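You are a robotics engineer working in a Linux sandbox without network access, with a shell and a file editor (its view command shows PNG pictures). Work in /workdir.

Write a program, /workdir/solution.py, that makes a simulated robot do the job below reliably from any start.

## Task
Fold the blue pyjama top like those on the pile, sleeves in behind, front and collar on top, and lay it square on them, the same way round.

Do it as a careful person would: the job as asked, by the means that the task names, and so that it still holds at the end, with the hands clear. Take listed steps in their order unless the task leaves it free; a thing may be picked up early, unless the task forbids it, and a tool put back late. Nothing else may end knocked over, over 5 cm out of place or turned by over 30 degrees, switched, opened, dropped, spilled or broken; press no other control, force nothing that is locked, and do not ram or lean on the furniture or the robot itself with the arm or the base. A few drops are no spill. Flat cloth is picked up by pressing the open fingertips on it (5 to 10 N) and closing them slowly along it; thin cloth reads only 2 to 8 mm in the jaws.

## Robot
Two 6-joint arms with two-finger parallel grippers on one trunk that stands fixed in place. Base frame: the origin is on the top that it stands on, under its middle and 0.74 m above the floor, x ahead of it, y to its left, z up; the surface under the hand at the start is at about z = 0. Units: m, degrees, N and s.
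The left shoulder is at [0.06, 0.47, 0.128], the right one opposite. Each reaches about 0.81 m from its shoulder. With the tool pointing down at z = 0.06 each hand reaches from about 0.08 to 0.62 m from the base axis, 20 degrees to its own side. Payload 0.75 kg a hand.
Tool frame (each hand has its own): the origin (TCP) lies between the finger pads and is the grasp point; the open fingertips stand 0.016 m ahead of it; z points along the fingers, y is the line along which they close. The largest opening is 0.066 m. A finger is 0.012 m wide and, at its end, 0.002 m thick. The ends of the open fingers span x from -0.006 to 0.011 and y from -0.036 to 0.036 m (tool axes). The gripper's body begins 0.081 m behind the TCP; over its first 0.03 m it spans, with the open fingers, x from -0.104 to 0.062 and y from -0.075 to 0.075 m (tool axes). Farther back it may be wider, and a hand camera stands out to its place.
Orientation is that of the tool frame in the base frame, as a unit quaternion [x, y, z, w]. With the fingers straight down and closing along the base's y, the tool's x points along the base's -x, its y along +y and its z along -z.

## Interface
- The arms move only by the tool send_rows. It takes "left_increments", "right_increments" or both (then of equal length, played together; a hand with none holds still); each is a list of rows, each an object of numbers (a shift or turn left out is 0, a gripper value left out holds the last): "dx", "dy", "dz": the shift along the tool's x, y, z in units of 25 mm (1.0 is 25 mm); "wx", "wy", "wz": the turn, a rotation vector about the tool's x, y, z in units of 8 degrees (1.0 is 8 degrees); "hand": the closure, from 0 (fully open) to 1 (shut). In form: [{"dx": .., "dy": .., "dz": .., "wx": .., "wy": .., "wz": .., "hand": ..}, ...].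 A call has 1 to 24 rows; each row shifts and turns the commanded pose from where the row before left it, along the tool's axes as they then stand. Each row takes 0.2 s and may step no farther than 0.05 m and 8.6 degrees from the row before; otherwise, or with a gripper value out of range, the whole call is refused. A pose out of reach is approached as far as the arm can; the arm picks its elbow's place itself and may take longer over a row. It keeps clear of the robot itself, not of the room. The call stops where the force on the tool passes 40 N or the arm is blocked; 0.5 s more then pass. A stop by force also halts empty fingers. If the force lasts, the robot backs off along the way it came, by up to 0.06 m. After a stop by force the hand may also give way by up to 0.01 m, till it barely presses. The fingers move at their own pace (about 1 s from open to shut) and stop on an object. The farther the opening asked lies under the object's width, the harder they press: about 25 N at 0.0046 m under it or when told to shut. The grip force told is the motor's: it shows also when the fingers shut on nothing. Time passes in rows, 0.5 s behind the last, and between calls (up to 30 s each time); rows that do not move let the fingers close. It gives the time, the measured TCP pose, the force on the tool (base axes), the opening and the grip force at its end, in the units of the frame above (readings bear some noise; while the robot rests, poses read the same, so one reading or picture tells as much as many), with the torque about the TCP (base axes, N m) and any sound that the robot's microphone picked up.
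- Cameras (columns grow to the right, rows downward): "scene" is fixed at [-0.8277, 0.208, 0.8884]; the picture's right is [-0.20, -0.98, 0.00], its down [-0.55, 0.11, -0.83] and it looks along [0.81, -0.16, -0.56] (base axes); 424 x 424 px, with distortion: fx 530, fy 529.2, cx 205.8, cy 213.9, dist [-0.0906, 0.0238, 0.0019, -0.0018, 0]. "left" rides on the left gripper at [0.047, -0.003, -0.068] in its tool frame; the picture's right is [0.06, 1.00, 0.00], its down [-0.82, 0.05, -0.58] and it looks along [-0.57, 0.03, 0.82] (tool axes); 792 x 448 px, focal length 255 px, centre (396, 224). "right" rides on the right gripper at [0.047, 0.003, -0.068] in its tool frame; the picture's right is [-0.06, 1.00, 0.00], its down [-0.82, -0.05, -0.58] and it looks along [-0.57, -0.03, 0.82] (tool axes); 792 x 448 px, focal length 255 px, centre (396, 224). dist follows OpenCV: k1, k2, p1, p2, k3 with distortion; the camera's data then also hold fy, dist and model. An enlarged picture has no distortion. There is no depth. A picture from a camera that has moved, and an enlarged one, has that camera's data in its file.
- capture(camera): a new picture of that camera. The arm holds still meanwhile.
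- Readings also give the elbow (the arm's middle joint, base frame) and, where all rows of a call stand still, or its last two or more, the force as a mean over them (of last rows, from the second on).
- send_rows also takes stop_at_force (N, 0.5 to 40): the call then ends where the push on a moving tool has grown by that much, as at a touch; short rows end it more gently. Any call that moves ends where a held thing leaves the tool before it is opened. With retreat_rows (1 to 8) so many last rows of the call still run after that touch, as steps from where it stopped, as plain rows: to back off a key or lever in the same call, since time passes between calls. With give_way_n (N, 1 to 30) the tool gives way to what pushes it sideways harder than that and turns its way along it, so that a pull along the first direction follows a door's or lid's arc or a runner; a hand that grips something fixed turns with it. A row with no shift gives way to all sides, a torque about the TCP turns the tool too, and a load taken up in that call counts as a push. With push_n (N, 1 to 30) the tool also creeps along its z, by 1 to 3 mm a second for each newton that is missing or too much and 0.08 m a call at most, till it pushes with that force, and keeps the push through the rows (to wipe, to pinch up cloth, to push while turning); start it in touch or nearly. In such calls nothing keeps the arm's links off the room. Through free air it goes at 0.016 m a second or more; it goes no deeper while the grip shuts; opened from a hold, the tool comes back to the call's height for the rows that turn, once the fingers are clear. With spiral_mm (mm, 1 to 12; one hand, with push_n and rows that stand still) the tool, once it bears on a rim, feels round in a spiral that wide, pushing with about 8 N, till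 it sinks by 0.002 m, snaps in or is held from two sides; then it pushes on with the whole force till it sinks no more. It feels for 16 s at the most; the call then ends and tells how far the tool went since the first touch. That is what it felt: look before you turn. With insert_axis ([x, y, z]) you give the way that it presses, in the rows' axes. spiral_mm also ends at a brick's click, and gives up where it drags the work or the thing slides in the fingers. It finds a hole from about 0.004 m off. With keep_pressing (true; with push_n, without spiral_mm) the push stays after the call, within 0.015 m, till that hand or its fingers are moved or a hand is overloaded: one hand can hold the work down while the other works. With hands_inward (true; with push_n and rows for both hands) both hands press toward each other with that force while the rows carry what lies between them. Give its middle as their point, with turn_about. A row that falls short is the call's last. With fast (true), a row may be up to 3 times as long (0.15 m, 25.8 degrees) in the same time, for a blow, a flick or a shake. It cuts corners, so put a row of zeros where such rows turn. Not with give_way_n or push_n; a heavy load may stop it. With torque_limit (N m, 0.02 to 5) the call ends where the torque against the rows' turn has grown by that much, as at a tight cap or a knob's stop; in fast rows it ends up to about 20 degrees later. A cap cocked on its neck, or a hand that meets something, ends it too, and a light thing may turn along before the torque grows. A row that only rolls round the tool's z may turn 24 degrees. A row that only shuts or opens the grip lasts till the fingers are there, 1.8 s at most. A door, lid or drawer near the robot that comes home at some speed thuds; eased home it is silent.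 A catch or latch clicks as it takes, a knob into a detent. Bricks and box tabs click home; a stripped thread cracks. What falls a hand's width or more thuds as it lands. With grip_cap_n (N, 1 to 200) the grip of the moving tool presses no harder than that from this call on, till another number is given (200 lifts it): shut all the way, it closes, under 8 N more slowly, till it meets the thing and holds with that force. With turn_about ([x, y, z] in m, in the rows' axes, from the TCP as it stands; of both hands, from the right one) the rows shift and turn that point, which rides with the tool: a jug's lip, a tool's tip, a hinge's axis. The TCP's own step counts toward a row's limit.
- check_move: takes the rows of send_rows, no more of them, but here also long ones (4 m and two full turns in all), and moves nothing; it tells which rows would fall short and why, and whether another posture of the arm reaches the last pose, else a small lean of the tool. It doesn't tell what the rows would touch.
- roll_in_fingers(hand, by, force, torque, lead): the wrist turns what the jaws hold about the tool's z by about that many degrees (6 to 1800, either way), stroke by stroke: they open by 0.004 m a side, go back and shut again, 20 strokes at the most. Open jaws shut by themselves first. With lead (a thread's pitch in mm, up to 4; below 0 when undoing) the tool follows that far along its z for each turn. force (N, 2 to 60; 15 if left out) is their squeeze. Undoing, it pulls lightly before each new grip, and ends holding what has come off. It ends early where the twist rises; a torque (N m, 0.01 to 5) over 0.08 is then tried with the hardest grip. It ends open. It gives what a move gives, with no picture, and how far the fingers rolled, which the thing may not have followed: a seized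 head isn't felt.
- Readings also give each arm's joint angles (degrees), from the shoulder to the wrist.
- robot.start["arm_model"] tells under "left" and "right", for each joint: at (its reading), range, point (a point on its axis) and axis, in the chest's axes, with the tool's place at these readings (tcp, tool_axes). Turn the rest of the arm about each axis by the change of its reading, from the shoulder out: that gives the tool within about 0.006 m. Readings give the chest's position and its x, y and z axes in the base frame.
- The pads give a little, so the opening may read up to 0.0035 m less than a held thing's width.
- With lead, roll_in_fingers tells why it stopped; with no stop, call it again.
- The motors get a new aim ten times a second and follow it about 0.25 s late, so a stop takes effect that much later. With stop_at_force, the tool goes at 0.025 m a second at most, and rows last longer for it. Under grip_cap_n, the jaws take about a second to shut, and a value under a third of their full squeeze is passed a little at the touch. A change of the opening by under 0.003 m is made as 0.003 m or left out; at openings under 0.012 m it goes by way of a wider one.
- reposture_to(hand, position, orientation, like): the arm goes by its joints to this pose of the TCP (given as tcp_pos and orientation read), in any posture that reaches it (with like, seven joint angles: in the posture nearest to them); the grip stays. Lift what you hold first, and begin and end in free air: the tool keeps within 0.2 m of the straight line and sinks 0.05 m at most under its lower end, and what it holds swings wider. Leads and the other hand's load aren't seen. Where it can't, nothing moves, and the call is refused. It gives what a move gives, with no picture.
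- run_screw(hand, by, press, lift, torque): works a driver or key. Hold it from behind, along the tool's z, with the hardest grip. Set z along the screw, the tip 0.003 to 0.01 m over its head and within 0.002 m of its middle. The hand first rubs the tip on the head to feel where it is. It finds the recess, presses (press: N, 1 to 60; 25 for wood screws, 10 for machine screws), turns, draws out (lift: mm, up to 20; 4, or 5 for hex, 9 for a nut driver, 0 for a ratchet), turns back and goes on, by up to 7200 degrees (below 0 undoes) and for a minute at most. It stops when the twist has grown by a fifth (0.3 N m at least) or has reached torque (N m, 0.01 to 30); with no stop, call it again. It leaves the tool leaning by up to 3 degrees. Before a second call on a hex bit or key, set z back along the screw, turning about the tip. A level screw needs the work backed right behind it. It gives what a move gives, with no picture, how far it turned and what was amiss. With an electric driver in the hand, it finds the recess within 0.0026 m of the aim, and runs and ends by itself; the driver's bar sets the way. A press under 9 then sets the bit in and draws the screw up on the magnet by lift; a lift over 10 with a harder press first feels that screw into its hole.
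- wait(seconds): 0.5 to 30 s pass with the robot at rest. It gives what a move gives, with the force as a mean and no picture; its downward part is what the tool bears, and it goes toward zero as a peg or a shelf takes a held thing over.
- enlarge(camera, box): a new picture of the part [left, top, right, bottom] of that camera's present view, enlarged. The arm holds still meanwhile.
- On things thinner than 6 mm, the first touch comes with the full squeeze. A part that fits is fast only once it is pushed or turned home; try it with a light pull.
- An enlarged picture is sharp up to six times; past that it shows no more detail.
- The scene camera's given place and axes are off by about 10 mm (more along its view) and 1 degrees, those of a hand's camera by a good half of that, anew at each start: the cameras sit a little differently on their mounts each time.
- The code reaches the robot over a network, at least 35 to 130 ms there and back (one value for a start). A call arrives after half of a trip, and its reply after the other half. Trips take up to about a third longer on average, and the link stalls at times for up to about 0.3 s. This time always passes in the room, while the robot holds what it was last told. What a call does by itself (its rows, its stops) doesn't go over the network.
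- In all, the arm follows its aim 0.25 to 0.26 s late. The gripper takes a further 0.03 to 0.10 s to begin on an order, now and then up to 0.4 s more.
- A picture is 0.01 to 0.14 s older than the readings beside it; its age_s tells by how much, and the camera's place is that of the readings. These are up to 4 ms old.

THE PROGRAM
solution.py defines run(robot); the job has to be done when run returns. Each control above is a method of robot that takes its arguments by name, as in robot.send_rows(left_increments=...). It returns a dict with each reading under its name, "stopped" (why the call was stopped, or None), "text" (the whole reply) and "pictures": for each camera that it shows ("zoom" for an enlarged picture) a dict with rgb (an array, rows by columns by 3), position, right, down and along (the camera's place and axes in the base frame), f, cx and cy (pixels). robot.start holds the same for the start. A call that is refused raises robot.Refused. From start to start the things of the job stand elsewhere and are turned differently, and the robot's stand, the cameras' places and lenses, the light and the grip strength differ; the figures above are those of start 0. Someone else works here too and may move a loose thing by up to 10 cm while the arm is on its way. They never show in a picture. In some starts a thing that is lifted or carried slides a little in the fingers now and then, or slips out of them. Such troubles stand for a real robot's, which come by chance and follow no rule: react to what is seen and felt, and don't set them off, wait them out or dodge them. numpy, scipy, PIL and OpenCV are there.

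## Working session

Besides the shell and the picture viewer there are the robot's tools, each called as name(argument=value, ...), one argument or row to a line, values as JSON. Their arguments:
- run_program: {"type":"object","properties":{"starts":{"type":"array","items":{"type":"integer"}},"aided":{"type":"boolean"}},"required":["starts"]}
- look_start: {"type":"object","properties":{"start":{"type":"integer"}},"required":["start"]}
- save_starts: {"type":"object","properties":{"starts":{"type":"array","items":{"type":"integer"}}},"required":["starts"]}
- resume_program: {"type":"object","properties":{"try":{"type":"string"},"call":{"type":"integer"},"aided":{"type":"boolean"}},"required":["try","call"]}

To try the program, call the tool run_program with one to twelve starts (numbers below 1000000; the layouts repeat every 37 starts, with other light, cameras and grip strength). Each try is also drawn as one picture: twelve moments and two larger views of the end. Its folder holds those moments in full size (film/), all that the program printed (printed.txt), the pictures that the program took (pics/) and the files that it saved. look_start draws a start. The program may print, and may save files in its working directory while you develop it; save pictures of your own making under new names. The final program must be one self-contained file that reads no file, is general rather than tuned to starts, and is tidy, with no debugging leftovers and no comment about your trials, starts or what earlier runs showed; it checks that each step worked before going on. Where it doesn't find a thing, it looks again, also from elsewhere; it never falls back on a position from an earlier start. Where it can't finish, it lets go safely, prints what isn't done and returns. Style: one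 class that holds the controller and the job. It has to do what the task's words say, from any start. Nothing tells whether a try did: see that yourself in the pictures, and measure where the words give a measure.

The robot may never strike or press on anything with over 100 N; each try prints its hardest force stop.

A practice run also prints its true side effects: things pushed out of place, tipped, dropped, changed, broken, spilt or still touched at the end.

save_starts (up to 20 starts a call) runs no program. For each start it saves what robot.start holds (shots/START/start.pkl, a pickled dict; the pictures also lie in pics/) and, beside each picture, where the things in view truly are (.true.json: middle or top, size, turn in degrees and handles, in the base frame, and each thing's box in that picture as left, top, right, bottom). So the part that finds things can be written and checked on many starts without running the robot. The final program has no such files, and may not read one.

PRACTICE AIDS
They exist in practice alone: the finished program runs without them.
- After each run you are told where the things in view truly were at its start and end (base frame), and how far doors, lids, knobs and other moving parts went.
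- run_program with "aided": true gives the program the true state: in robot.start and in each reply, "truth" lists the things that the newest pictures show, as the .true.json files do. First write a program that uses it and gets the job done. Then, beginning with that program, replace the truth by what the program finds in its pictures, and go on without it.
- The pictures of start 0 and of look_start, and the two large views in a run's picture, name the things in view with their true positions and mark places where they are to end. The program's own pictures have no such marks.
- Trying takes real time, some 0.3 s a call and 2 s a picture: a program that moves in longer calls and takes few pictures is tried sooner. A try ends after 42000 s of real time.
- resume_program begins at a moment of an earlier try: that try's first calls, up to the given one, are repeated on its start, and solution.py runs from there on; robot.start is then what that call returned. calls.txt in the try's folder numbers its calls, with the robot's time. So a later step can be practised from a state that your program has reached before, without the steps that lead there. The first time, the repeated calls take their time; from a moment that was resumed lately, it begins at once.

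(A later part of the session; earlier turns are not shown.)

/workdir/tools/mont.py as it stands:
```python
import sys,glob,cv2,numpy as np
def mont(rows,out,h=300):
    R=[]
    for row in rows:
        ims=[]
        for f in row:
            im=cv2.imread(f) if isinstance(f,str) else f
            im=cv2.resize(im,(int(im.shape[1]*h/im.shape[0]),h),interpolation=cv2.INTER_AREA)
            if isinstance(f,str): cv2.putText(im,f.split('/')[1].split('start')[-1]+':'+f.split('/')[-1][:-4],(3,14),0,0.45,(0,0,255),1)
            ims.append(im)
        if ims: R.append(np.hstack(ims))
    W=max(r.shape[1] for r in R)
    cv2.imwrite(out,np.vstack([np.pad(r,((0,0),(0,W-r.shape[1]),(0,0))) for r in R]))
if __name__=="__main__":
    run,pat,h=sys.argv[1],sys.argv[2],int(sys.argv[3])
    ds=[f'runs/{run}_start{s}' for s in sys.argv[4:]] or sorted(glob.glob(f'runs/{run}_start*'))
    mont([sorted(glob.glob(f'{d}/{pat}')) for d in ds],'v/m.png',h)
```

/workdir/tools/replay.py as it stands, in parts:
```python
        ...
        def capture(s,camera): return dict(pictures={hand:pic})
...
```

```bash
cd /workdir && cat src/c3_fold.py src/z_run.py; cat src/dev.py src/e16.py src/e21.py src/e22.py
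```

```text
    # --------------------------------------------------- folding onto the pile

    def spot_pile(self):
        """See exactly where the pile stands, by its print."""
        for hand in sorted(SIDES, key=lambda hand: -SIGN[hand] * self.side):
            self.settle_at(self.viewpoint(hand, 0.12))
            sight = self.sight_pile(hand)[1]
            if sight:
                seen = [on_plane(sight, pixel, STARS[star, 2])[:2] for pixel, star in zip(sight["pixels"], sight["stars"])]
                yaw, shift = fit_rigid(STARS[sight["stars"], :2], np.array(seen))
                self.pile = np.r_[shift, yaw]
                return
        self.locate_pile(hand)

    def fold_onto_pile(self, top):
        """Pinch the top along one side fold, hang it over the pile and lay it down in pleats. Tells if it held."""
        toward, sign = top["axes"][:, 0], np.sign(top["axes"][1, 1] * self.side)
        inner, outer = SIDES[self.side > 0], SIDES[self.side < 0]
        ends = {inner: min(top["star"] + SIDE_PINCH[0], top["length"] - 0.02), outer: FOLD_MARGIN}
        span, off_middle = ends[inner] - ends[outer], (ends[inner] + ends[outer] - top["length"]) / 2
        start, facing = heading(toward), {inner: 180, outer: 0}
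        lying, goal = top["origin"] + top["length"] / 2 * toward, start + wrap(self.pile[2] + 90 - start)
        yaw, lean = (a.ravel() for a in np.meshgrid(np.arange(-30, 31, 5.0), np.arange(-45, 46, 2.5)))
        last = grips = self.pair({hand: (*touching(top["origin"] + top["axes"] @ [ends[hand], sign * SIDE_PINCH[1]],
                                                   tool(start + facing[hand] + yaw, lean)),
                                         0.3 * (lean - SIDE_LEAN) ** 2 + 4 * yaw ** 2) for hand in SIDES})
        leans = {hand: np.degrees(np.arcsin(grips[hand][1][:2, 2] @ direction(start + facing[hand]))) for hand in SIDES}
        stages = [[(lying + moved * (self.pile[:2] - lying), start + turned * (goal - start), across, 0, z, 0, 0)
                   for moved, turned, across, z in RISE]]
        stages += [[(self.pile[:2] - DRIFT, goal, across, on, PILE_TOP + z, tilt, skew)
                    for across, on, z, tilt, skew in stage] for stage in [HANG] + PLEATS]
        for stage in stages:
            for index, (middle, angle, across, on, z, tilt, skew) in enumerate(stage):
                ahead, out = direction(angle), sign * direction(angle + 90)
                centre = at(middle + (on + off_middle) * ahead + across * out, z)
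                half = at(np.sqrt(span ** 2 - tilt ** 2 - skew ** 2) * ahead - skew * out, -tilt) / 2
                last = stage[index] = self.carrying({inner: (centre + half, angle + 180, leans[inner], 1.0),
                                                     outer: (centre - half, angle, leans[outer], 4.0)}, last)
        nudges = {hand: 0.004 * way * toward - 0.004 * sign * top["axes"][:, 1] for hand, way in ((inner, 0), (outer, 1))}
        if not (self.pinch(grips, LINE_OPENINGS, nudges, least=ALL_LAYERS) and self.move(*stages[0], step=0.04)
                and self.holding()):
            self.let_go()
            return False
        self.move(*stages[1], step=0.02)
        self.lay(stages[2:])
        self.hold_still(SIDES, [0.6, 0.6])
        swept = {hand: (self.aim(hand)[0] + at(SWEEP * out, 0.0), self.aim(hand)[1]) for hand in SIDES}
        self.move(*[{hand: self.nearest(hand, p - back * axes[:, 2], axes) for hand, (p, axes) in swept.items()}
                    for back in (0.0, 0.04)], step=0.02)
        self.move(self.lifted(SIDES, 0.08))
        return True

    def lay(self, pleats):
        self.state = self.robot.wait(seconds=1.0)
        self.move(*sum(pleats, []), step=0.022)

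    def outline(self):
        """The cells that the blue top covers on the pile, in the pile's axes."""
        hand = SIDES[self.side < 0]
        self.settle_at({hand: self.overhead(hand, at(self.pile, 0.07), 0.42), OTHER[hand]: self.aside(OTHER[hand])})
        rgb, shown = self.from_above(self.look(hand), 0.062)
        cells = MAP[largest_blob(opened(solid(blue_mask(rgb) & shown), 3))]
        return (cells - self.pile[:2]) @ rot(2, self.pile[2])[:2, :2]

    def tuck(self, side, place, reach, edge, level):
        """Scoop up what peeks out at a place on one side of the folded top, and push it in just above the pile."""
        axes, rim, clear = rot(2, self.pile[2] + 90 * side)[:2, :2], HALF + 0.018, max(reach, HALF) + 0.025
        profile = [(clear, 0.13), (clear, 0.038), (rim, 0.038), (rim, level + 0.003)]
        profile += [(out, level) for out in np.linspace(rim, edge - TUCK_DEPTH, 5)[1:]]
        way = [at(self.pile[:2] + axes @ [out, place], z) for out, z in profile + [(clear, level + 0.003)]]
        hand = SIDES[self.side < 0]
        p, leans, cost = self.fingertip_offers(hand, way[1], heading(-axes[:, 0]), TUCK_LEAN, 20, 90)
        if not np.isfinite(cost[reaches(hand, p, leans)]).any():
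            return
        lean = self.cheapest(hand, p, leans, cost)[1]
        self.travel({hand: self.nearest(hand, *touching(way[0][:2], lean, way[0][2]))}, 1.0)
        self.feel_along(hand, way[1:], lean)
        self.move(self.lifted([hand], 0.08))

    def neaten(self):
        """Tuck in what peeks out of the folded top, unless that shoves it along. Tells whether it lies square."""
        strokes, first = [STROKES[:count] for count in (1, 2, 1, 5)], None
        while True:
            cells = self.outline()
            if not len(cells):
                return False
            places, reach, edges = np.transpose([side_profile(cells, side) for side in range(4)])
            first = edges if first is None else first
            peeks = reach - np.maximum(edges, HALF - 0.008)
            worth = np.array([len(left) > 0 for left in strokes]) & (peeks < 0.09) & (np.roll(edges - first, 2) < 0.01)
            excess = (peeks - PEEKS) * worth
            if excess.max() <= 0:
                return (peeks < np.maximum(PEEKS, 0.015)).all() and (np.abs(edges - HALF) < 0.025).all()
            side = excess.argmax()
            beside, level = strokes[side].pop(0)
            self.tuck(side, places[side] + beside, reach[side], min(edges[side], HALF + 0.005), level)

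    # ----------------------------------------------------------------- the job

    def fold(self):
        """Fold the top onto the pile. Tells whether it lies there neatly."""
        self.calibrate()
        self.side = 1 if self.pile[1] > 0 else -1
        self.edge = far_edge(self.survey(np.array([0.3, -0.08 * self.side])))
        self.locate_pile(SIDES[self.side < 0])
        self.stage_pile()
        for _ in range(3):
            top = self.lay_out()
            self.spot_pile()
            if self.fold_onto_pile(top):
                self.cloth[:] = False
                return self.neaten()
        raise RuntimeError("the blue top keeps slipping from the fingers")

    def put_pile_back(self):
        """Slide the pile back to where it stood. Tells whether it is there."""
        return self.pile_home is None or self.slide_pile(self.pile_home, 0.022)

    def withdraw(self):
        """Let go of whatever the hands still hold, and take them out of the way."""
        if min(self.gap(hand) for hand in SIDES) < 0.05:
            self.let_go()
        self.travel({hand: self.aside(hand) for hand in SIDES})
        return True

    def work(self):
        """Do the job, and tell what is left undone."""
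        for step, lack in ((self.fold, "The blue top does not lie neatly on the pile"),
                           (self.withdraw, "The hands are not clear"),
                           (self.put_pile_back, "The pile is not back in its place"),
                           (self.withdraw, "The hands are not clear")):
            try:
                if not step():
                    print(f"{lack}.")
            except (RuntimeError, self.robot.Refused) as trouble:
                print(f"{lack}: {trouble}.")


def run(robot):
    Folder(robot).work()

GiveUp = RuntimeError

import time, pickle, traceback
np.set_printoptions(precision=3, suppress=True, linewidth=220)
_print = print
LOG = None
def print(*a, **k):
    global LOG
    if __name__ == "sol":
        return _print(*a, **k)
    LOG = LOG or open("log.txt", "w")
    _print(*a, **k, file=LOG); LOG.flush()
KNOWN = ("t:", "left_", "right_", "chest", "left joints", "right joints")
class Spy:
    def __init__(s, robot):
        s.r = robot; s.start = robot.start; s.Refused = robot.Refused; s.n = 0; s.T = {}; s.t0 = time.time(); s.t = 0; s.note(robot.start)
    def note(s, out):
        for t in out.get("truth") or []: s.T[t["name"].replace("folded ", "").split()[0]] = t
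    def __getattr__(s, name):
        def call(**kw):
            out = getattr(s.r, name)(**kw); s.n += 1
            s.t = out.get("t", s.t); s.note(out)
            extra = [l for l in out["text"].split("\n") if not l.startswith(KNOWN) and l != "taken" and not l.startswith("stops so far")]
            if extra and name not in ("check_move", "enlarge"): print(f"   #{s.n} {name} {[k for k in kw if 'incr' not in k]}:", " | ".join(extra)[:400])
            return out
        return call
class DevFolder(Folder):
    tag = "top"
    def __init__(s, robot):
        s.resumed = robot.start["t"] > 1
        if not s.resumed:
            return super().__init__(Spy(robot))
        import glob
        s.robot, s.state, s.push_table = Spy(robot), robot.start, None
        f = sorted(f for f in glob.glob(f"/workdir/runs/{globals().get('FROM', '*')}_start{s.number()}/k*.pkl") if -0.1 < robot.start["t"] - float(f.split("_")[-1][:-4]) < 1.2)[-1]; print("resumed", f)
        k = pickle.load(open(f, "rb")); s.__dict__.update(k); s.robot.n = k["n"]; s.robot.T = {**k.get("T", {}), **s.robot.T}; s.state = k.get("state") or s.state
        s.brightest = {h: v.astype("f4") / 100 for h, v in s.brightest.items()}; s.mosaic = s.mosaic.astype("f4") / 180
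    def blue(s): return s.robot.T.get("blue")
    def true_pile(s, name="pink"):
        t = s.robot.T.get(name); return np.r_[t["centre"][:2], t["yaw"]] if t else np.zeros(3)
    def show(s, tag):
        print(f"[{tag}] #{s.robot.n} t={s.robot.t} wall={time.time()-s.robot.t0:.0f}", *[f"| {h[0]} {s.pose(h)[0]} e{((s.pose(h)[0]-s.aim(h)[0])*1000).round()} F{s.state[h+'_force']} g{s.gap(h)*1000:.1f}" for h in SIDES])
    def tell(s):
        b = s.blue()
        if b: print("      truth", b["own_corners"], b["neck"], b["top_z"], b["corners"])
    def scene(s, tag, c=(0.3, 0, 0.1), rad=0.45):
        p = s.robot.start["pictures"]["scene"]
        v = np.array(c) - p["position"]; z = v @ p["along"]
        u, w = p["cx"] + p["f"] * (v @ p["right"]) / z, p["cy"] + p["f"] * (v @ p["down"]) / z; r = min(p["f"] * rad / z, 212)
        u, w = np.clip([u, w], r, 424 - r)
        im = s.robot.enlarge(camera="scene", box=[int(b) for b in (u - r, w - r, u + r, w + r)])["pictures"]["zoom"]["rgb"]
        s.save(tag, im); s.show(tag); s.tell()
    def number(s):
        import os
        return int(os.getcwd().split("start")[-1]) if "start" in os.getcwd() else s.fake_number
    def draw(s, tag, mosaic, marks=(), mask=None):
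        im = np.ascontiguousarray(np.clip(mosaic * 220, 0, 255).astype(np.uint8))
        cv2.imwrite(f"m{s.robot.n:03d}_{tag}.png", np.clip(mosaic * 180, 0, 255).astype(np.uint8)[..., ::-1])
        if mask is not None: cv2.drawContours(im, cv2.findContours(mask.astype("u1"), 0, 1)[0], -1, (255, 140, 0), 1)
        b = s.blue(); pt = lambda p: tuple(int(round(c)) for c in to_cell(np.array(p)))
        for k, p in enumerate(b["own_corners"] + [b["neck"]] if b else []): cv2.circle(im, pt(p), 2, (255, 0, 0) if k < 2 else (255, 255, 0), -1)
        for p in marks: cv2.circle(im, pt(p), 3, (0, 255, 0), 1)
        im[::50, ::50] = 0
        s.save(tag, im.transpose(1, 0, 2)[::-1, ::-1][30:390, 50:650])
    def survey(s, centre):
        m = super().survey(np.array(centre[:2], float)); s.draw(s.tag, m, mask=s.cloth); s.show(s.tag); s.tell(); s.mosaic = m; s.keep(); return m
    def calibrate(s):
        super().calibrate(); s.show("cal"); print("misses", s.fit_errors().round(2), "pile", s.pile, "true", s.true_pile(), "home", s.pile_home, [len(a) for a in s.sights])
    def find_top(s):
        s.tag = "heap"; super().find_top()
    def spread(s, toward):
        super().spread(toward); s.tag = "L"
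    def align(s, top):
        super().align(top); s.tag = "A"
    def see_top(s, toward):
        top = super().see_top(toward); print("TOP", {k: np.round(v, 3).tolist() for k, v in top.items()} if top else None); return top
    def spot_pile(s):
        super().spot_pile(); print("spot", s.pile, s.true_pile())
    def slide_pile(s, goal, near):
        r = super().slide_pile(goal, near); print("SLID", r, "goal", goal, "seen", s.pile, "true", s.true_pile()); return r
    def fold_onto_pile(s, top):
        r = super().fold_onto_pile(top); print("FOLD", r)
        if r: s.tag = "folded"; s.keep(); s.finish()
        return r
    def outline(s):
        c = super().outline(); s.show("outline"); s.keep()
        im = s.rectified(s.last_view, 0.062, s.pile)
        m = np.zeros((170, 170), "u1"); ij = np.rint(c / 0.002 * [1, -1] + 85).astype(int).clip(0, 169); m[ij[:, 1], ij[:, 0]] = 1
        cv2.drawContours(im, [2 * k for k in cv2.findContours(closed(m, 1).astype("u1"), 0, 1)[0]], -1, (255, 255, 0), 1); s.save("out", im)
        if len(c): print("   sides", [tuple(int(round(1000 * v)) for v in side_profile(c, k)) for k in range(4)], "pile", s.true_pile(), "seen", s.pile)
        return c
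    def look(s, hand, box=None):
        v = super().look(hand, box); s.robot.view = v; return v
    last_view = property(lambda s: s.robot.view)
    def tuck(s, *a):
        print("TUCK", np.array(a)); super().tuck(*a); s.show("tucked")
    def feel_along(s, hand, way, axes):
        move = s.move; L = []
        def logged(*a, **k):
            r = move(*a, **k); p, R = s.pose(hand); t = p + TIP * R[:, 2]; L.append((*s.inpile([t])[0], round(1000 * (p[2] - touching(p[:2], R)[0][2])))); return r
        s.move = logged; super().feel_along(hand, way, axes); del s.move; print("      tips", L, "lean", np.degrees(np.arccos(-axes[2, 2])).round())
    def push(s, *plan):
        h = super().push(*plan); print("push", np.array(plan), h, "expect", s.pile); return h
    def locate_pile(s, hand):
        super().locate_pile(hand); print(f"   t={s.robot.t} seen", s.pile, "pink", s.true_pile(), "green", s.true_pile("green"))
    def play(s, paths, grip=None, **options):
        P = {h: [np.array(a) for a in zip(s.aim(h), *paths.get(h, []))] for h in SIDES}
        sep = separation(P["left"], P["right"]).min(); cl = min(clearance(h, *P[h]).min() for h in paths)
        if not (sep > 0.008 and cl > 0.002): print(f"   !! #{s.robot.n + 1} separation {sep:.3f} clearance {cl:.3f}")
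        return super().play(paths, grip, **options)
    def keep(s):
        k = {a: b for a, b in s.__dict__.items() if a not in ("robot", "push_table", "resumed") and not callable(b)}
        k.update(brightest={h: (s.brightest[h] * 100).clip(0, 255).astype("u1") for h in SIDES}, mosaic=(s.mosaic * 180).clip(0, 255).astype("u1"), n=s.robot.n, T=s.robot.T, state={a: b for a, b in s.state.items() if a != "pictures"})
        pickle.dump(k, open(f"k{s.robot.n:03d}_{s.robot.t:.1f}.pkl", "wb"))
    def save(s, tag, im):
        cv2.imwrite(f"s{s.robot.n:03d}_{tag}.jpg", np.ascontiguousarray(im[..., ::-1]))
def run(robot):
    f = DevFolder(robot)
    try:
        experiment(f)
    except Exception:
        print(traceback.format_exc()); _print(traceback.format_exc()[-300:])
def _stretch(s, y):
    r = Folder.stretch(s, y); s.show(f"stretch {r}"); s.tell(); return r
def _pinch(s, *a, **k):
    r = Folder.pinch(s, *a, **k); s.show(f"pinch {r}"); return r
def _press(s, hands, closure, force):
    Folder.press(s, hands, closure, force); print(f"      press #{s.robot.n}", round((1 - closure[0]) * 66), {h: round(s.gap(h) * 1000, 1) for h in hands})
def _inpile(s, pts):
    p = s.true_pile(); return ((np.array(pts)[:, :2] - p[:2]) @ rot(2, p[2])[:2, :2] * 1000).round().astype(int).tolist()
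def _both(s, tag):
    s.scene(tag, at(s.pile, {"z0": 0.3, "z1": 0.2}.get(tag, 0.13)), {"z0": 0.36, "z1": 0.26}.get(tag, 0.2)); b = s.blue()
    print("      in pile: hands", s.inpile([s.pose(h)[0] for h in SIDES]), "cuffs/shoulders/neck", s.inpile(b["own_corners"] + [b["neck"]]), "z", [round(1000 * c[2]) for c in b["own_corners"] + [b["neck"]]])
def _lay(s, pleats):
    s.state = s.robot.wait(seconds=1.0); s.both("z0")
    for k, part in enumerate(pleats):
        s.move(*part, step=0.022); s.both(f"z{k + 1}")
def _zoom(s, h, rad=0.15):
    v = s.look(h); px = project(v, at(s.pile[:2] + rad * 1.1 * direction(np.arange(0, 360, 30)), 0.06))[0]
    return s.look(h, s.box_around(px, 0))
def _finish(s, sides=True):
    h = SIDES[s.side < 0]
    s.settle_at({h: s.overhead(h, at(s.pile, 0.07), 0.42), OTHER[h]: s.aside(OTHER[h])}); v = s.zoom(h); ims = [s.rectified(v)]; views = [v]
    for h, k in ((h, -1), (OTHER[h], 1)) if sides else ():
        d = direction(s.pile[2] + 90) * k
        try: pose = s.nearest(h, at(s.pile[:2] + 0.25 * d, 0.085), tool(heading(-d), 10))
        except GiveUp: continue
        s.settle_at({h: s.nearest(h, pose[0] + 0.12 * UP, pose[1]), OTHER[h]: s.aside(OTHER[h])}); s.move({h: pose}); v = s.look(h)
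        px = project(v, np.vstack([at(s.pile[:2] + 0.16 * direction(s.pile[2] + np.arange(45, 360, 90)), z) for z in (0.02, 0.1)]))[0]
        v = s.look(h, s.box_around(px, 0)); views.append(v); s.move(s.lifted([h], 0.12))
        g = np.stack(np.meshgrid(np.arange(-260, 260), -np.arange(-170, 170)), -1) * 0.00058; c = at(s.pile[:2], 0.055); fw = unit(c - v["origin"]); rt = unit(np.cross(fw, UP))
        px = project(v, c + g[..., :1] * rt + g[..., 1:] * np.cross(rt, fw))[0].astype("f4")
        ims.append((cv2.remap(v["rgb"].astype("f4") / v["white"], px, None, cv2.INTER_LINEAR) * 220).clip(0, 255).astype("u1"))
    s.travel({h: s.aside(h) for h in SIDES}); s.save("end", np.hstack(ims)); pickle.dump((views, s.pile, s.true_pile(), s.blue()), open(f"v{s.robot.n:03d}.pkl", "wb"))
    b = s.blue()
    if b: print("RESULT corners", s.inpile(b["corners"]), "own", s.inpile(b["own_corners"] + [b["neck"]]), "centre", s.inpile([b["centre"]]), b["centre"][2], "top", b["top_z"], "open", b["lies_open"], "pile", s.true_pile(), s.true_pile("green"))
def _rectified(s, v, z=0.07, p=None):
    p = s.true_pile() if p is None else p; g = np.stack(np.meshgrid(np.arange(-170, 170), -np.arange(-170, 170)), -1) * 0.001
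    px = project(v, at(g @ rot(2, p[2])[:2, :2].T + s.pile[:2], z))[0].astype("f4")
    im = np.ascontiguousarray((cv2.remap(cv2.GaussianBlur(v["rgb"].astype("f4"), (0, 0), 0.7) / v["white"], px, None, cv2.INTER_LINEAR) * 220).clip(0, 255).astype("u1"))
    cv2.rectangle(im, (68, 68), (272, 272), (255, 0, 0), 1); return im
def _carrying(s, holds, before):
    try: r = Folder.carrying(s, holds, before)
    except GiveUp: print("!! carry", holds); raise
    def ang(h):
        z = rot(2, -holds[h][1]) @ r[h][1][:, 2]; return f"lean {np.degrees(np.arcsin(z[0])):3.0f}/{holds[h][2]:3.0f} cant {angle_of(-z[2], z[1]):3.0f}"
    print("      carry", *[f"{h[0]} {holds[h][0]} {ang(h)} q {inverse(h, *r[h]).round()}" for h in SIDES])
    return r
for _n in "stretch pinch press inpile both lay zoom finish rectified carrying".split(): setattr(DevFolder, _n, globals()["_" + _n])
def varied(tilt, on, skew):
    hang = [(a, o, z, tilt, 0.0) for a, o, z, t, k in HANG]
    return dict(HANG=hang, PLEATS=[[(0.01, 0.1, 0.515, tilt, 0.0), (0.09, 0.09, 0.415, tilt, 0.0)],
          [(-0.04, on[0], 0.29, tilt, skew / 3), (-0.132, on[1], 0.215, tilt, skew)],
          [(-0.1, 0.7 * on[1], 0.205, tilt, 0.8 * skew), (-0.022, 0.3 * on[1], 0.175, 0.6 * tilt, 0.4 * skew)], PLEATS[3]])
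VARS = [dict(), varied(0.01, (0.03, 0.012), -0.025), varied(0.03, (0.06, 0.04), 0.0)]
STARTS = [233, 247, 225, 232, 238, 245, 226, 227, 255, 223, 231, 235]
PLAN = {n: VARS[k % 3] for k, n in enumerate(STARTS)}
def experiment(f):
    V = PLAN.get(f.number(), {}); globals().update(V); print(V); f.tag = "heap"
    try:
        print("NEAT", f.fold())
    except GiveUp:
        print(traceback.format_exc()); f.let_go()
    print("BACK", f.put_pile_back()); f.finish()
def skewed(k):
    w = [[0, 0], [0.5, 1, 1], [0.8, 0.3], [0, 0, 0]]
    return dict(PLEATS=[[(a, o, z, t, sk + k * u) for (a, o, z, t, sk), u in zip(st, ws)] for st, ws in zip(PLEATS, w)])
VARS = [skewed(0.0), skewed(-0.018), skewed(-0.036)]
STARTS = [232, 225, 238, 257, 240, 246, 256, 241, 228, 223, 255, 231]
PLAN = {n: VARS[k % 3] for k, n in enumerate(STARTS)}
def experiment(f):
    V = PLAN.get(f.number(), {}); globals().update(V); print(V); f.tag = "heap"
    n = []; tuck = DevFolder.tuck
    DevFolder.tuck = lambda s, *a: (n.append(1), tuck(s, *a))
    print("NEAT", f.fold())
    if n: f.finish()
FROM = "028"
def experiment(f):
    f.tag = "A"; toward = -f.side
    top = measure_top(f.cloth, f.mosaic, np.array([toward, 0.0])); print(top)
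    move = Folder.move
    def stepwise(s, *goals, **k):
        if len(goals) >= 3:
            for i, g in enumerate(goals):
                move(s, g, **k); s.scene(f"a{i}", at(top["origin"] + [0.12, 0], 0.03), 0.2)
                if i == 0:
                    for h in SIDES: s.save("h" + h, s.look(h)["rgb"])
            return True
        return move(s, *goals, **k)
    DevFolder.move = stepwise
    f.align(top); f.scene("a9", at(top["origin"] + [0.12, 0], 0.03), 0.2); f.see_top(toward)
```

```bash
cd /workdir; ls runs | tail -30
```

```text
026_start226
026_start231
026_start232
026_start269
027_start223
027_start225
027_start226
027_start227
027_start231
027_start232
027_start238
027_start240
027_start246
027_start255
027_start263
027_start269
028_start223
028_start225
028_start228
028_start231
028_start232
028_start238
028_start240
028_start241
028_start246
028_start255
028_start256
028_start257
029_start257
030_start257
```

```bash
cd /workdir && cp -r src src_028 && python3 - <<'E'
import re
s=open('src/dev.py').read()
s=s.replace('''        p = s.robot.start["pictures"]["scene"]
''','''        if not hasattr(s.robot, "cam") or not isinstance(s.robot.cam, dict):
            s.robot.cam = (s.robot.start.get("pictures") or {}).get("scene") or s.robot.capture(camera="scene")["pictures"]["scene"]
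        p = s.robot.cam
''')
open('src/dev.py','w').write(s)
E
./build.sh e22; cat runs/028_start257/log.txt | grep -v carry | sed -n 1,80p | cut -c1-260
```

```text
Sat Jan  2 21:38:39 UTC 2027
{'PLEATS': [[(0.017, 0.06, 0.5, 0.0, 0.0), (0.072, 0.06, 0.41, 0.0, 0.0)], [(0.01, 0.045, 0.32, 0.005, -0.005), (-0.05, 0.032, 0.27, 0.01, -0.01), (-0.142, 0.012, 0.207, 0.01, -0.016)], [(-0.108, 0.01, 0.195, 0.01, -0.013), (-0.03, 0.006, 0.168, 0.007, -0.005)
[cal] #63 t=48.0 wall=58 | l [0.134 0.121 0.341] e[ 2.  1. -8.] F[3.2, -4.6, 2.3] g65.9 | r [ 0.329 -0.525  0.356] e[-1. -4. -4.] F[2.6, 0.2, 1.9] g65.9
misses [0.04 0.03 0.04 0.04 0.05 0.04 0.06 0.03 0.04 0.02 0.02 0.06 0.03] pile [  0.25   -0.138 -64.743] true [  0.249  -0.135 -64.   ] home [  0.25   -0.138 -64.743] [13]
[heap] #71 t=55.5 wall=68 | l [0.304 0.406 0.341] e[ 2.  3. -0.] F[4.9, -1.9, 4.2] g65.9 | r [ 0.304 -0.089  0.353] e[1. 0. 0.] F[-3.2, -4.9, -3.7] g65.9
      truth [[0.186, 0.249, 0.004], [0.182, 0.04, 0.002], [0.144, 0.145, 0.001], [0.131, 0.158, 0.001]] [0.22, 0.121, 0.002] 0.103 [[0.066, 0.18, 0.032], [0.169, 0.036, 0.035], [0.237, 0.116, 0.01], [0.137, 0.28, 0.011]]
   t=59.1 seen [  0.248  -0.134 -68.743] pink [  0.249  -0.135 -64.   ] green [  0.241  -0.116 -67.   ]
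push [ 1.    3.5   0.09 34.  ] right expect [  0.325  -0.089 -50.695]
   t=78.9 seen [  0.328  -0.088 -54.695] pink [  0.327  -0.091 -51.   ] green [  0.32   -0.075 -54.   ]
push [ 3.     6.5    0.135 84.   ] left expect [ 0.264 -0.202 -4.417]
   t=91.3 seen [ 0.258 -0.198 -2.417] pink [ 0.265 -0.199  1.   ] green [ 0.251 -0.203 -2.   ]
SLID True goal [ 0.273 -0.205  0.   ] seen [ 0.258 -0.198 -2.417] true [ 0.265 -0.199  1.   ]
[cal] #146 t=140.1 wall=189 | l [0.253 0.109 0.332] e[-1. -2. -1.] F[3.2, -6.5, 4.3] g65.9 | r [ 0.332 -0.527  0.351] e[ 2. -7. -9.] F[2.1, 0.2, 1.4] g65.9
misses [0.09 0.08 0.05 0.05 0.11 0.08 0.05 0.06 0.04 0.02 0.05 0.04 0.1  0.1 ] pile [ 0.266 -0.205  0.463] true [ 0.265 -0.199  1.   ] home [  0.25   -0.138 -64.809] [13, 14]
[heap] #154 t=149.5 wall=200 | l [0.198 0.487 0.341] e[-3.  1. -0.] F[3.5, -0.6, 2.7] g65.9 | r [ 0.203 -0.046  0.386] e[-1.  2. -1.] F[-2.8, -9.4, -9.1] g65.9
      truth [[0.186, 0.249, 0.004], [0.182, 0.04, 0.002], [0.144, 0.145, 0.001], [0.131, 0.158, 0.001]] [0.22, 0.121, 0.002] 0.103 [[0.066, 0.18, 0.032], [0.169, 0.036, 0.035], [0.237, 0.116, 0.01], [0.137, 0.28, 0.011]]
   #158 send_rows ['push_n']: stopped in row 7 (left hand): the held thing left the tool; the commanded pose is now the measured one
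      press #158 66 {'left': 16.3, 'right': 16.3}
[pinch True] #159 t=162.7 wall=415 | l [0.14  0.27  0.019] e[-0. -0.  0.] F[-1.0, -1.9, 0.2] g3.8 | r [0.192 0.044 0.019] e[ 0. -0.  0.] F[0.0, 0.2, 1.5] g6.4
[stretch True] #165 t=170.4 wall=633 | l [0.323 0.464 0.417] e[ 3.  2. -3.] F[0.5, -0.9, -2.5] g3.8 | r [ 0.32  -0.235  0.423] e[ 0. -3.  3.] F[3.5, 6.3, 3.8] g4.2
      truth [[0.3, 0.504, 0.331], [0.315, -0.231, 0.404], [0.323, -0.006, 0.264], [0.338, 0.315, 0.265]] [0.325, 0.156, 0.225] 0.439 [[0.303, 0.511, 0.33], [0.311, -0.238, 0.421], [0.35, -0.228, 0.413], [0.336, 0.507, 0.318]]
[L] #177 t=185.0 wall=881 | l [0.304 0.441 0.333] e[ 1.  3. -6.] F[5.9, -1.2, 5.4] g65.9 | r [ 0.304 -0.086  0.364] e[ 1. -2.  5.] F[-4.8, -7.1, -6.0] g65.9
      truth [[0.227, 0.427, 0.007], [0.245, -0.076, 0.045], [0.378, -0.004, 0.001], [0.375, 0.32, 0.004]] [0.416, 0.158, 0.006] 0.055 [[0.229, 0.43, 0.007], [0.235, -0.086, 0.009], [0.482, 0.031, 0.01], [0.468, 0.295, 0.01]]
TOP {'origin': [0.256, 0.156], 'axes': [[1.0, 0.0], [0.0, 1.0]], 'length': 0.234, 'star': 0.061}
      press #181 32 {'left': 2.2, 'right': 3.5}
      press #185 35 {'left': 3.5}
[pinch True] #185 t=198.9 wall=1225 | l [0.388 0.243 0.02 ] e[-1. -1.  0.] F[-0.3, -1.5, 8.4] g3.5 | r [0.393 0.065 0.023] e[-1.  2. -1.] F[7.4, 10.3, 7.8] g3.5
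[A] #196 t=210.5 wall=1387 | l [0.303 0.438 0.34 ] e[ 1.  1. -0.] F[5.4, -1.6, 4.5] g65.6 | r [ 0.302 -0.086  0.364] e[-1. -2.  5.] F[-6.1, -7.6, -8.1] g65.9
      truth [[0.259, 0.385, 0.008], [0.291, -0.042, 0.045], [0.436, 0.005, 0.003], [0.444, 0.319, 0.015]] [0.48, 0.16, 0.007] 0.054 [[0.277, 0.423, 0.009], [0.277, -0.05, 0.009], [0.488, 0.045, 0.009], [0.372, 0.404, 0.002]]
TOP None
[heap] #204 t=216.2 wall=1394 | l [0.304 0.48  0.337] e[ 2. -1. -3.] F[5.1, -0.9, 5.1] g65.6 | r [ 0.306 -0.146  0.43 ] e[ 2. -2.  2.] F[-2.5, -0.9, -4.1] g65.9
      truth [[0.259, 0.385, 0.008], [0.291, -0.042, 0.045], [0.436, 0.005, 0.003], [0.444, 0.319, 0.015]] [0.48, 0.16, 0.007] 0.054 [[0.277, 0.423, 0.009], [0.277, -0.05, 0.009], [0.488, 0.045, 0.009], [0.372, 0.404, 0.002]]
      press #208 66 {'left': 3.2, 'right': 3.5}
[pinch True] #208 t=226.5 wall=1538 | l [0.296 0.41  0.017] e[0. 2. 3.] F[4.2, 2.0, 9.0] g3.2 | r [ 0.351 -0.078  0.021] e[-2.  3.  2.] F[-2.5, -1.4, 7.1] g3.5
[stretch True] #214 t=236.3 wall=1754 | l [0.319 0.463 0.424] e[-1.  1.  4.] F[2.3, -1.6, 1.5] g2.9 | r [ 0.32  -0.233  0.421] e[ 0. -1.  1.] F[3.7, 3.8, 5.1] g3.2
      truth [[0.316, 0.476, 0.397], [0.318, -0.176, 0.251], [0.34, -0.142, 0.322], [0.341, 0.189, 0.257]] [0.344, 0.014, 0.245] 0.432 [[0.297, 0.471, 0.416], [0.314, -0.232, 0.419], [0.333, -0.219, 0.397], [0.326, 0.48, 0.391]]
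[L] #226 t=251.4 wall=1954 | l [0.302 0.44  0.343] e[0. 2. 1.] F[4.6, -0.9, 5.1] g65.9 | r [ 0.3   -0.086  0.362] e[-3. -2.  4.] F[-3.3, -4.9, -3.8] g65.6
      truth [[0.229, 0.45, 0.002], [0.35, -0.182, 0.058], [0.343, -0.081, 0.024], [0.364, 0.191, 0.011]] [0.383, 0.017, 0.006] 0.073 [[0.205, 0.478, 0.007], [0.301, -0.164, 0.062], [0.493, -0.088, 0.005], [0.212, 0.478, 0.007]]
TOP None
[heap] #234 t=257.4 wall=1960 | l [0.305 0.408 0.341] e[ 3. -2. -0.] F[4.7, -2.0, 4.4] g65.9 | r [ 0.299 -0.083  0.356] e[-3. -1.  3.] F[-5.3, -8.3, -8.1] g65.6
      truth [[0.229, 0.45, 0.002], [0.35, -0.182, 0.058], [0.343, -0.081, 0.024], [0.364, 0.191, 0.011]] [0.383, 0.017, 0.006] 0.073 [[0.205, 0.478, 0.007], [0.301, -0.164, 0.062], [0.493, -0.088, 0.005], [0.212, 0.478, 0.007]]
   #237 send_rows []: left hand out of reach, approached as far as the arm can: row 1 (row 1: the arm would meet the robot's body; short by 0.016 m and 0.0 degrees)
      press #238 66 {'left': 2.6, 'right': 4.2}
[pinch True] #238 t=273.9 wall=2186 | l [0.221 0.461 0.018] e[-1.  4.  5.] F[0.9, -0.9, 6.9] g2.6 | r [ 0.482 -0.092  0.021] e[-2.  4.  1.] F[1.3, 2.7, 5.2] g4.2
[stretch True] #244 t=281.0 wall=2331 | l [0.315 0.467 0.427] e[-5.  5.  7.] F[-2.9, -4.3, -6.9] g2.2 | r [ 0.318 -0.23   0.427] e[-2.  2.  7.] F[4.7, 6.9, 4.7] g2.6
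      truth [[0.322, 0.463, 0.387], [0.35, -0.183, 0.053], [0.287, -0.048, 0.138], [0.302, 0.215, 0.271]] [0.289, 0.088, 0.177] 0.43 [[0.312, -0.229, 0.407], [0.335, -0.212, 0.399], [0.327, 0.476, 0.408], [0.308, 0.472, 0.419]]
[L] #256 t=296.4 wall=2454 | l [0.302 0.442 0.343] e[0. 4. 1.] F[5.2, -1.2, 4.9] g65.9 | r [ 0.304 -0.082  0.366] e[0. 1. 6.] F[-6.3, -8.3, -8.2] g65.3
      truth [[0.375, 0.424, 0.002], [0.352, -0.172, 0.061], [0.148, -0.054, 0.001], [0.291, 0.214, 0.001]] [0.191, 0.089, 0.002] 0.069 [[0.134, -0.122, 0.02], [0.353, -0.175, 0.058], [0.4, 0.417, 0.016], [0.367, 0.438, 0.02]]
TOP None
[heap] #264 t=302.7 wall=2460 | l [0.302 0.362 0.338] e[-0.  1. -3.] F[5.1, -3.8, 4.6] g65.9 | r [ 0.303 -0.105  0.353] e[-0. -2.  3.] F[-6.0, -9.9, -9.5] g65.3
      truth [[0.375, 0.424, 0.002], [0.352, -0.172, 0.061], [0.148, -0.054, 0.001], [0.291, 0.214, 0.001]] [0.191, 0.089, 0.002] 0.069 [[0.134, -0.122, 0.02], [0.353, -0.175, 0.058], [0.4, 0.417, 0.016], [0.367, 0.438, 0.02]]
   #266 send_rows []: stopped in row 3 (right hand): the force on the tool passed its limit at 41 N (the readings are from after the stop); the commanded pose is now the measured one
      press #268 66 {'left': 0.0, 'right': 0.0}
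      press #272 66 {'left': 1.6, 'right': 0.0}
[pinch False] #272 t=318.8 wall=2552 | l [0.385 0.434 0.017] e[ 1. -0.  4.] F[-1.8, 3.2, 12.4] g1.6 | r [ 0.147 -0.13   0.019] e[3. 1. 7.] F[-2.4, -6.7, 11.0] g0.0
[L] #282 t=329.8 wall=2594 | l [0.298 0.435 0.339] e[-3. -1. -2.] F[4.8, -2.8, 5.2] g65.9 | r [ 0.306 -0.084  0.361] e[ 2. -1.  3.] F[-5.6, -9.0, -9.3] g65.9
      truth [[0.356, 0.421, 0.002], [0.373, -0.182, 0.061], [0.15, -0.056, 0.001], [0.291, 0.214, 0.001]] [0.191, 0.089, 0.002] 0.071 [[0.148, -0.123, 0.015], [0.374, -0.186, 0.054], [0.372, 0.429, 0.006], [0.342, 0.431, 0.018]]
TOP None
Traceback (most recent call last):
  File "solution.py", line 1407, in run
    experiment(f)
    ~~~~~~~~~~^^^
  File "solution.py", line 1467, in experiment
    print("NEAT", f.fold())
                  ~~~~~~^^
  File "solution.py", line 1258, in fold
    top = self.lay_out()
  File "solution.py", line 1141, in lay_out
    raise RuntimeError("the blue top does not come to lie flat")
RuntimeError: the blue top does not come to lie flat
```

resume_program(
  try="028_start257",
  call=177,
  aided=true,
)

```text
start 257: the program ran to its end; ended at 211 s after 24 calls; force stops 0; side effects: pyjama pile was pushed out of place; picture: runs/031_start257/film.png
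truly, at the start (base frame, m): blue pyjama top middle [0.154, 0.159, 0.028], its own corners (two of the hem, then the upper outer ends) [[0.186, 0.249, 0.004], [0.182, 0.04, 0.002], [0.144, 0.145, 0.001], [0.131, 0.158, 0.001]], the middle of its top edge [0.22, 0.121, 0.002], 16% lying open; dial middle [0.548, -0.54, 0.048], turned to 0.0 degrees (shut 0.0, open 355.0); kitchen timer middle [0.548, -0.54, 0.017], turned -105.0 degrees; folded pink pyjama top middle [0.249, -0.135, 0.039], turned -64.0 degrees; folded green pyjama top middle [0.241, -0.116, 0.013], turned -67.0 degrees
truly, at the end (base frame, m): blue pyjama top middle [0.358, 0.162, 0.01], its own corners (two of the hem, then the upper outer ends) [[0.256, 0.388, 0.008], [0.297, -0.051, 0.044], [0.44, 0.003, 0.005], [0.439, 0.32, 0.002]], the middle of its top edge [0.482, 0.157, 0.008], 47% lying open; folded pink pyjama top middle [0.265, -0.199, 0.039], turned 1.0 degrees; folded green pyjama top middle [0.251, -0.203, 0.013], turned -2.0 degrees
truly, parts that move: dial turns from 0 (shut) to 355 (open) degrees: 0 at the start, 0 to 0 on the way, 0 at the end
```

```bash
cd /workdir && cat runs/031_start257/log.txt | cut -c1-260; ls runs/031_start257; cat tools/pk.py; python3 tools/pk.py 031 'a0,a1,a2,a9' 420 m 257
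```

```text
resumed /workdir/runs/028_start257/k177_185.0.pkl
{'origin': array([0.256, 0.156]), 'axes': array([[1., 0.],
       [0., 1.]]), 'length': np.float64(0.23400000000000004), 'star': np.float64(0.06097674418604676)}
      press #181 32 {'left': 6.4, 'right': 3.2}
[pinch True] #181 t=196.8 wall=130 | l [0.394 0.239 0.02 ] e[-1. -1.  0.] F[-1.6, 0.7, 7.7] g6.4 | r [0.392 0.063 0.023] e[-3.  0. -2.] F[6.2, 8.1, 6.6] g3.2
[a0] #184 t=198.3 wall=159 | l [0.395 0.245 0.059] e[ -0.   1. -11.] F[-0.8, -0.4, -5.2] g2.2 | r [0.39  0.055 0.051] e[ -4.  -4. -19.] F[2.1, 3.0, -2.6] g3.2
      truth [[0.228, 0.418, 0.008], [0.249, -0.07, 0.045], [0.377, 0.001, 0.028], [0.385, 0.316, 0.022]] [0.412, 0.153, 0.037] 0.067 [[0.233, 0.424, 0.008], [0.237, -0.081, 0.009], [0.483, 0.03, 0.013], [0.472, 0.298, 0.01]]
[a1] #188 t=199.7 wall=178 | l [0.44  0.243 0.068] e[ 2. -0.  2.] F[-7.1, 4.4, -0.5] g2.2 | r [0.438 0.057 0.069] e[ 1. -2.  3.] F[-5.2, -4.1, 1.0] g3.2
      truth [[0.253, 0.391, 0.008], [0.293, -0.053, 0.045], [0.423, 0.006, 0.042], [0.428, 0.315, 0.03]] [0.462, 0.156, 0.044] 0.077 [[0.275, 0.428, 0.009], [0.279, -0.061, 0.009], [0.483, 0.03, 0.013], [0.362, 0.404, 0.003]]
[a2] #190 t=200.7 wall=192 | l [0.458 0.242 0.027] e[ 1. -1.  3.] F[-7.5, 3.7, 1.5] g2.2 | r [0.456 0.058 0.029] e[ 1. -2.  5.] F[1.1, 3.3, 3.1] g3.2
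      truth [[0.256, 0.388, 0.008], [0.297, -0.051, 0.044], [0.437, 0.005, 0.012], [0.439, 0.319, 0.003]] [0.48, 0.156, 0.007] 0.055 [[0.277, 0.426, 0.009], [0.283, -0.058, 0.009], [0.483, 0.029, 0.012], [0.363, 0.405, 0.002]]
[a9] #193 t=203.8 wall=229 | l [0.46  0.242 0.104] e[  3.  -2. -10.] F[-0.4, -0.3, -4.2] g30.1 | r [0.458 0.055 0.099] e[  3.  -5. -15.] F[-0.8, -0.5, -3.6] g30.1
      truth [[0.256, 0.388, 0.008], [0.297, -0.051, 0.044], [0.44, 0.003, 0.005], [0.439, 0.32, 0.002]] [0.482, 0.157, 0.008] 0.055 [[0.277, 0.426, 0.008], [0.283, -0.058, 0.009], [0.483, 0.03, 0.013], [0.372, 0.397, 0.002]]
[A] #201 t=210.5 wall=236 | l [0.3   0.438 0.344] e[-1.  1.  3.] F[4.3, -1.2, 4.8] g65.9 | r [ 0.303 -0.09   0.363] e[-0. -5.  4.] F[-5.0, -8.2, -7.1] g65.9
      truth [[0.256, 0.388, 0.008], [0.297, -0.051, 0.044], [0.44, 0.003, 0.005], [0.439, 0.32, 0.002]] [0.482, 0.157, 0.008] 0.055 [[0.277, 0.426, 0.008], [0.283, -0.058, 0.009], [0.483, 0.03, 0.013], [0.372, 0.397, 0.002]]
TOP {'origin': [0.298, 0.156], 'axes': [[1.0, 0.0], [0.0, 1.0]], 'length': 0.194, 'star': 0.092}
calls.txt
film
film.png
k201_210.5.pkl
log.txt
m201_A.png
pics
printed.txt
s184_a0.jpg
s185_hleft.jpg
s186_hright.jpg
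s188_a1.jpg
s190_a2.jpg
s193_a9.jpg
s201_A.jpg
solution.py
"""pk.py RUN tags height out starts... : tag or tag#k (k-th) or tag* (all)."""
import sys,glob; sys.path.insert(0,'/workdir/tools')
from mont import mont
import cv2
def pick(run,s,tags,crop=(90,510,30,330)):
    out=[]
    for t in tags:
        every=t.endswith('*'); t,_,k=t.rstrip('*').partition('#')
        fs=sorted(glob.glob(f'/workdir/runs/{run}_start{s}/s*_{t}.jpg'))
        for f in (fs if every else fs[int(k or 0):][:1]):
            im=cv2.imread(f)
            if im.shape[1]==600: im=im[crop[2]:crop[3], crop[0]:crop[1]].copy()
            k=im.shape[0]/360
            cv2.putText(im,f"{s} {f.split('/')[-1][1:-4]}",(3,int(18*k)),0,0.6*k,(0,0,255),1+int(k>1.5))
            out.append((f,im))
    return [im for f,im in sorted(out,key=lambda a:a[0])]
def sheet(ims,out,h,W=1900):
    rows=[[]]; w=0
    for im in ims:
        if im is None: rows.append([]); w=0; continue
        iw=im.shape[1]*h/im.shape[0]
        if w+iw>W: rows.append([]); w=0
        rows[-1].append(im); w+=iw
    mont(rows,f'/workdir/v/{out}.png',h)
if __name__=="__main__":
    run,tags,h,out=sys.argv[1],sys.argv[2].split(','),int(sys.argv[3]),sys.argv[4]
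    sheet(sum([pick(run,s,tags)+([None] if len(tags)>2 else []) for s in sys.argv[5:]],[]),out,h)
```

View /workdir/v/m.png

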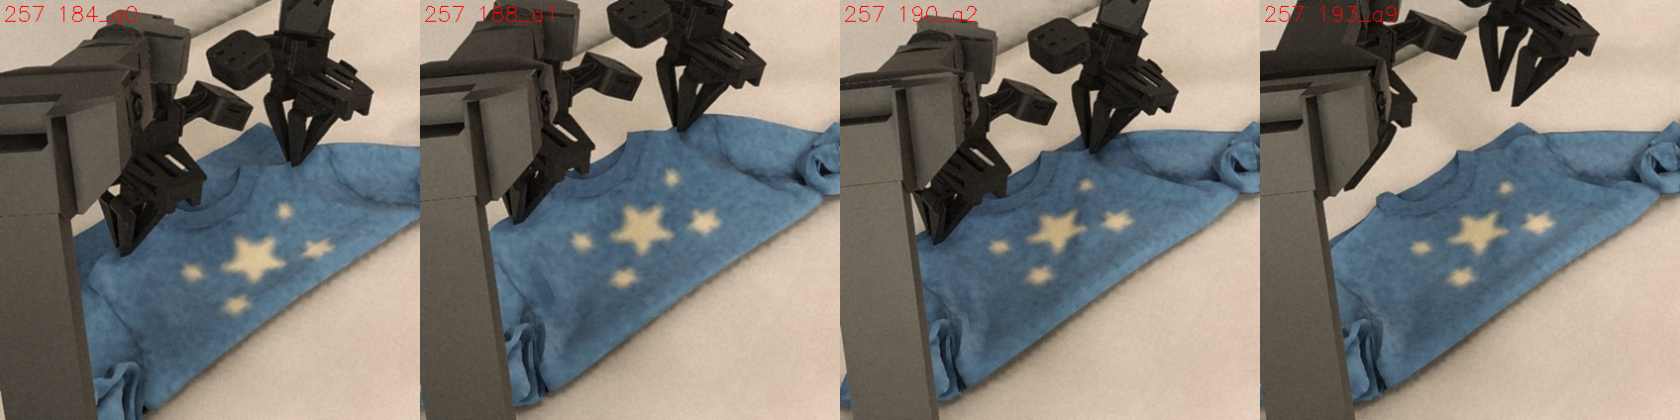

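```bash
cd /workdir && python3 - <<'E'
import cv2,numpy as np
a=[cv2.imread(f) for f in ('runs/028_start257/s177_L.jpg','runs/031_start257/s201_A.jpg')]
a=[cv2.resize(i[30:330,90:510],None,fx=1.9,fy=1.9) for i in a]
h=[cv2.imread(f'runs/031_start257/{f}') for f in ('s185_hleft.jpg','s186_hright.jpg')]
h=[cv2.resize(i,(a[0].shape[1],450)) for i in h]
cv2.imwrite('v/n.png',np.vstack([np.hstack(a),np.hstack(h)]))
E
```

```text
(no output)
```

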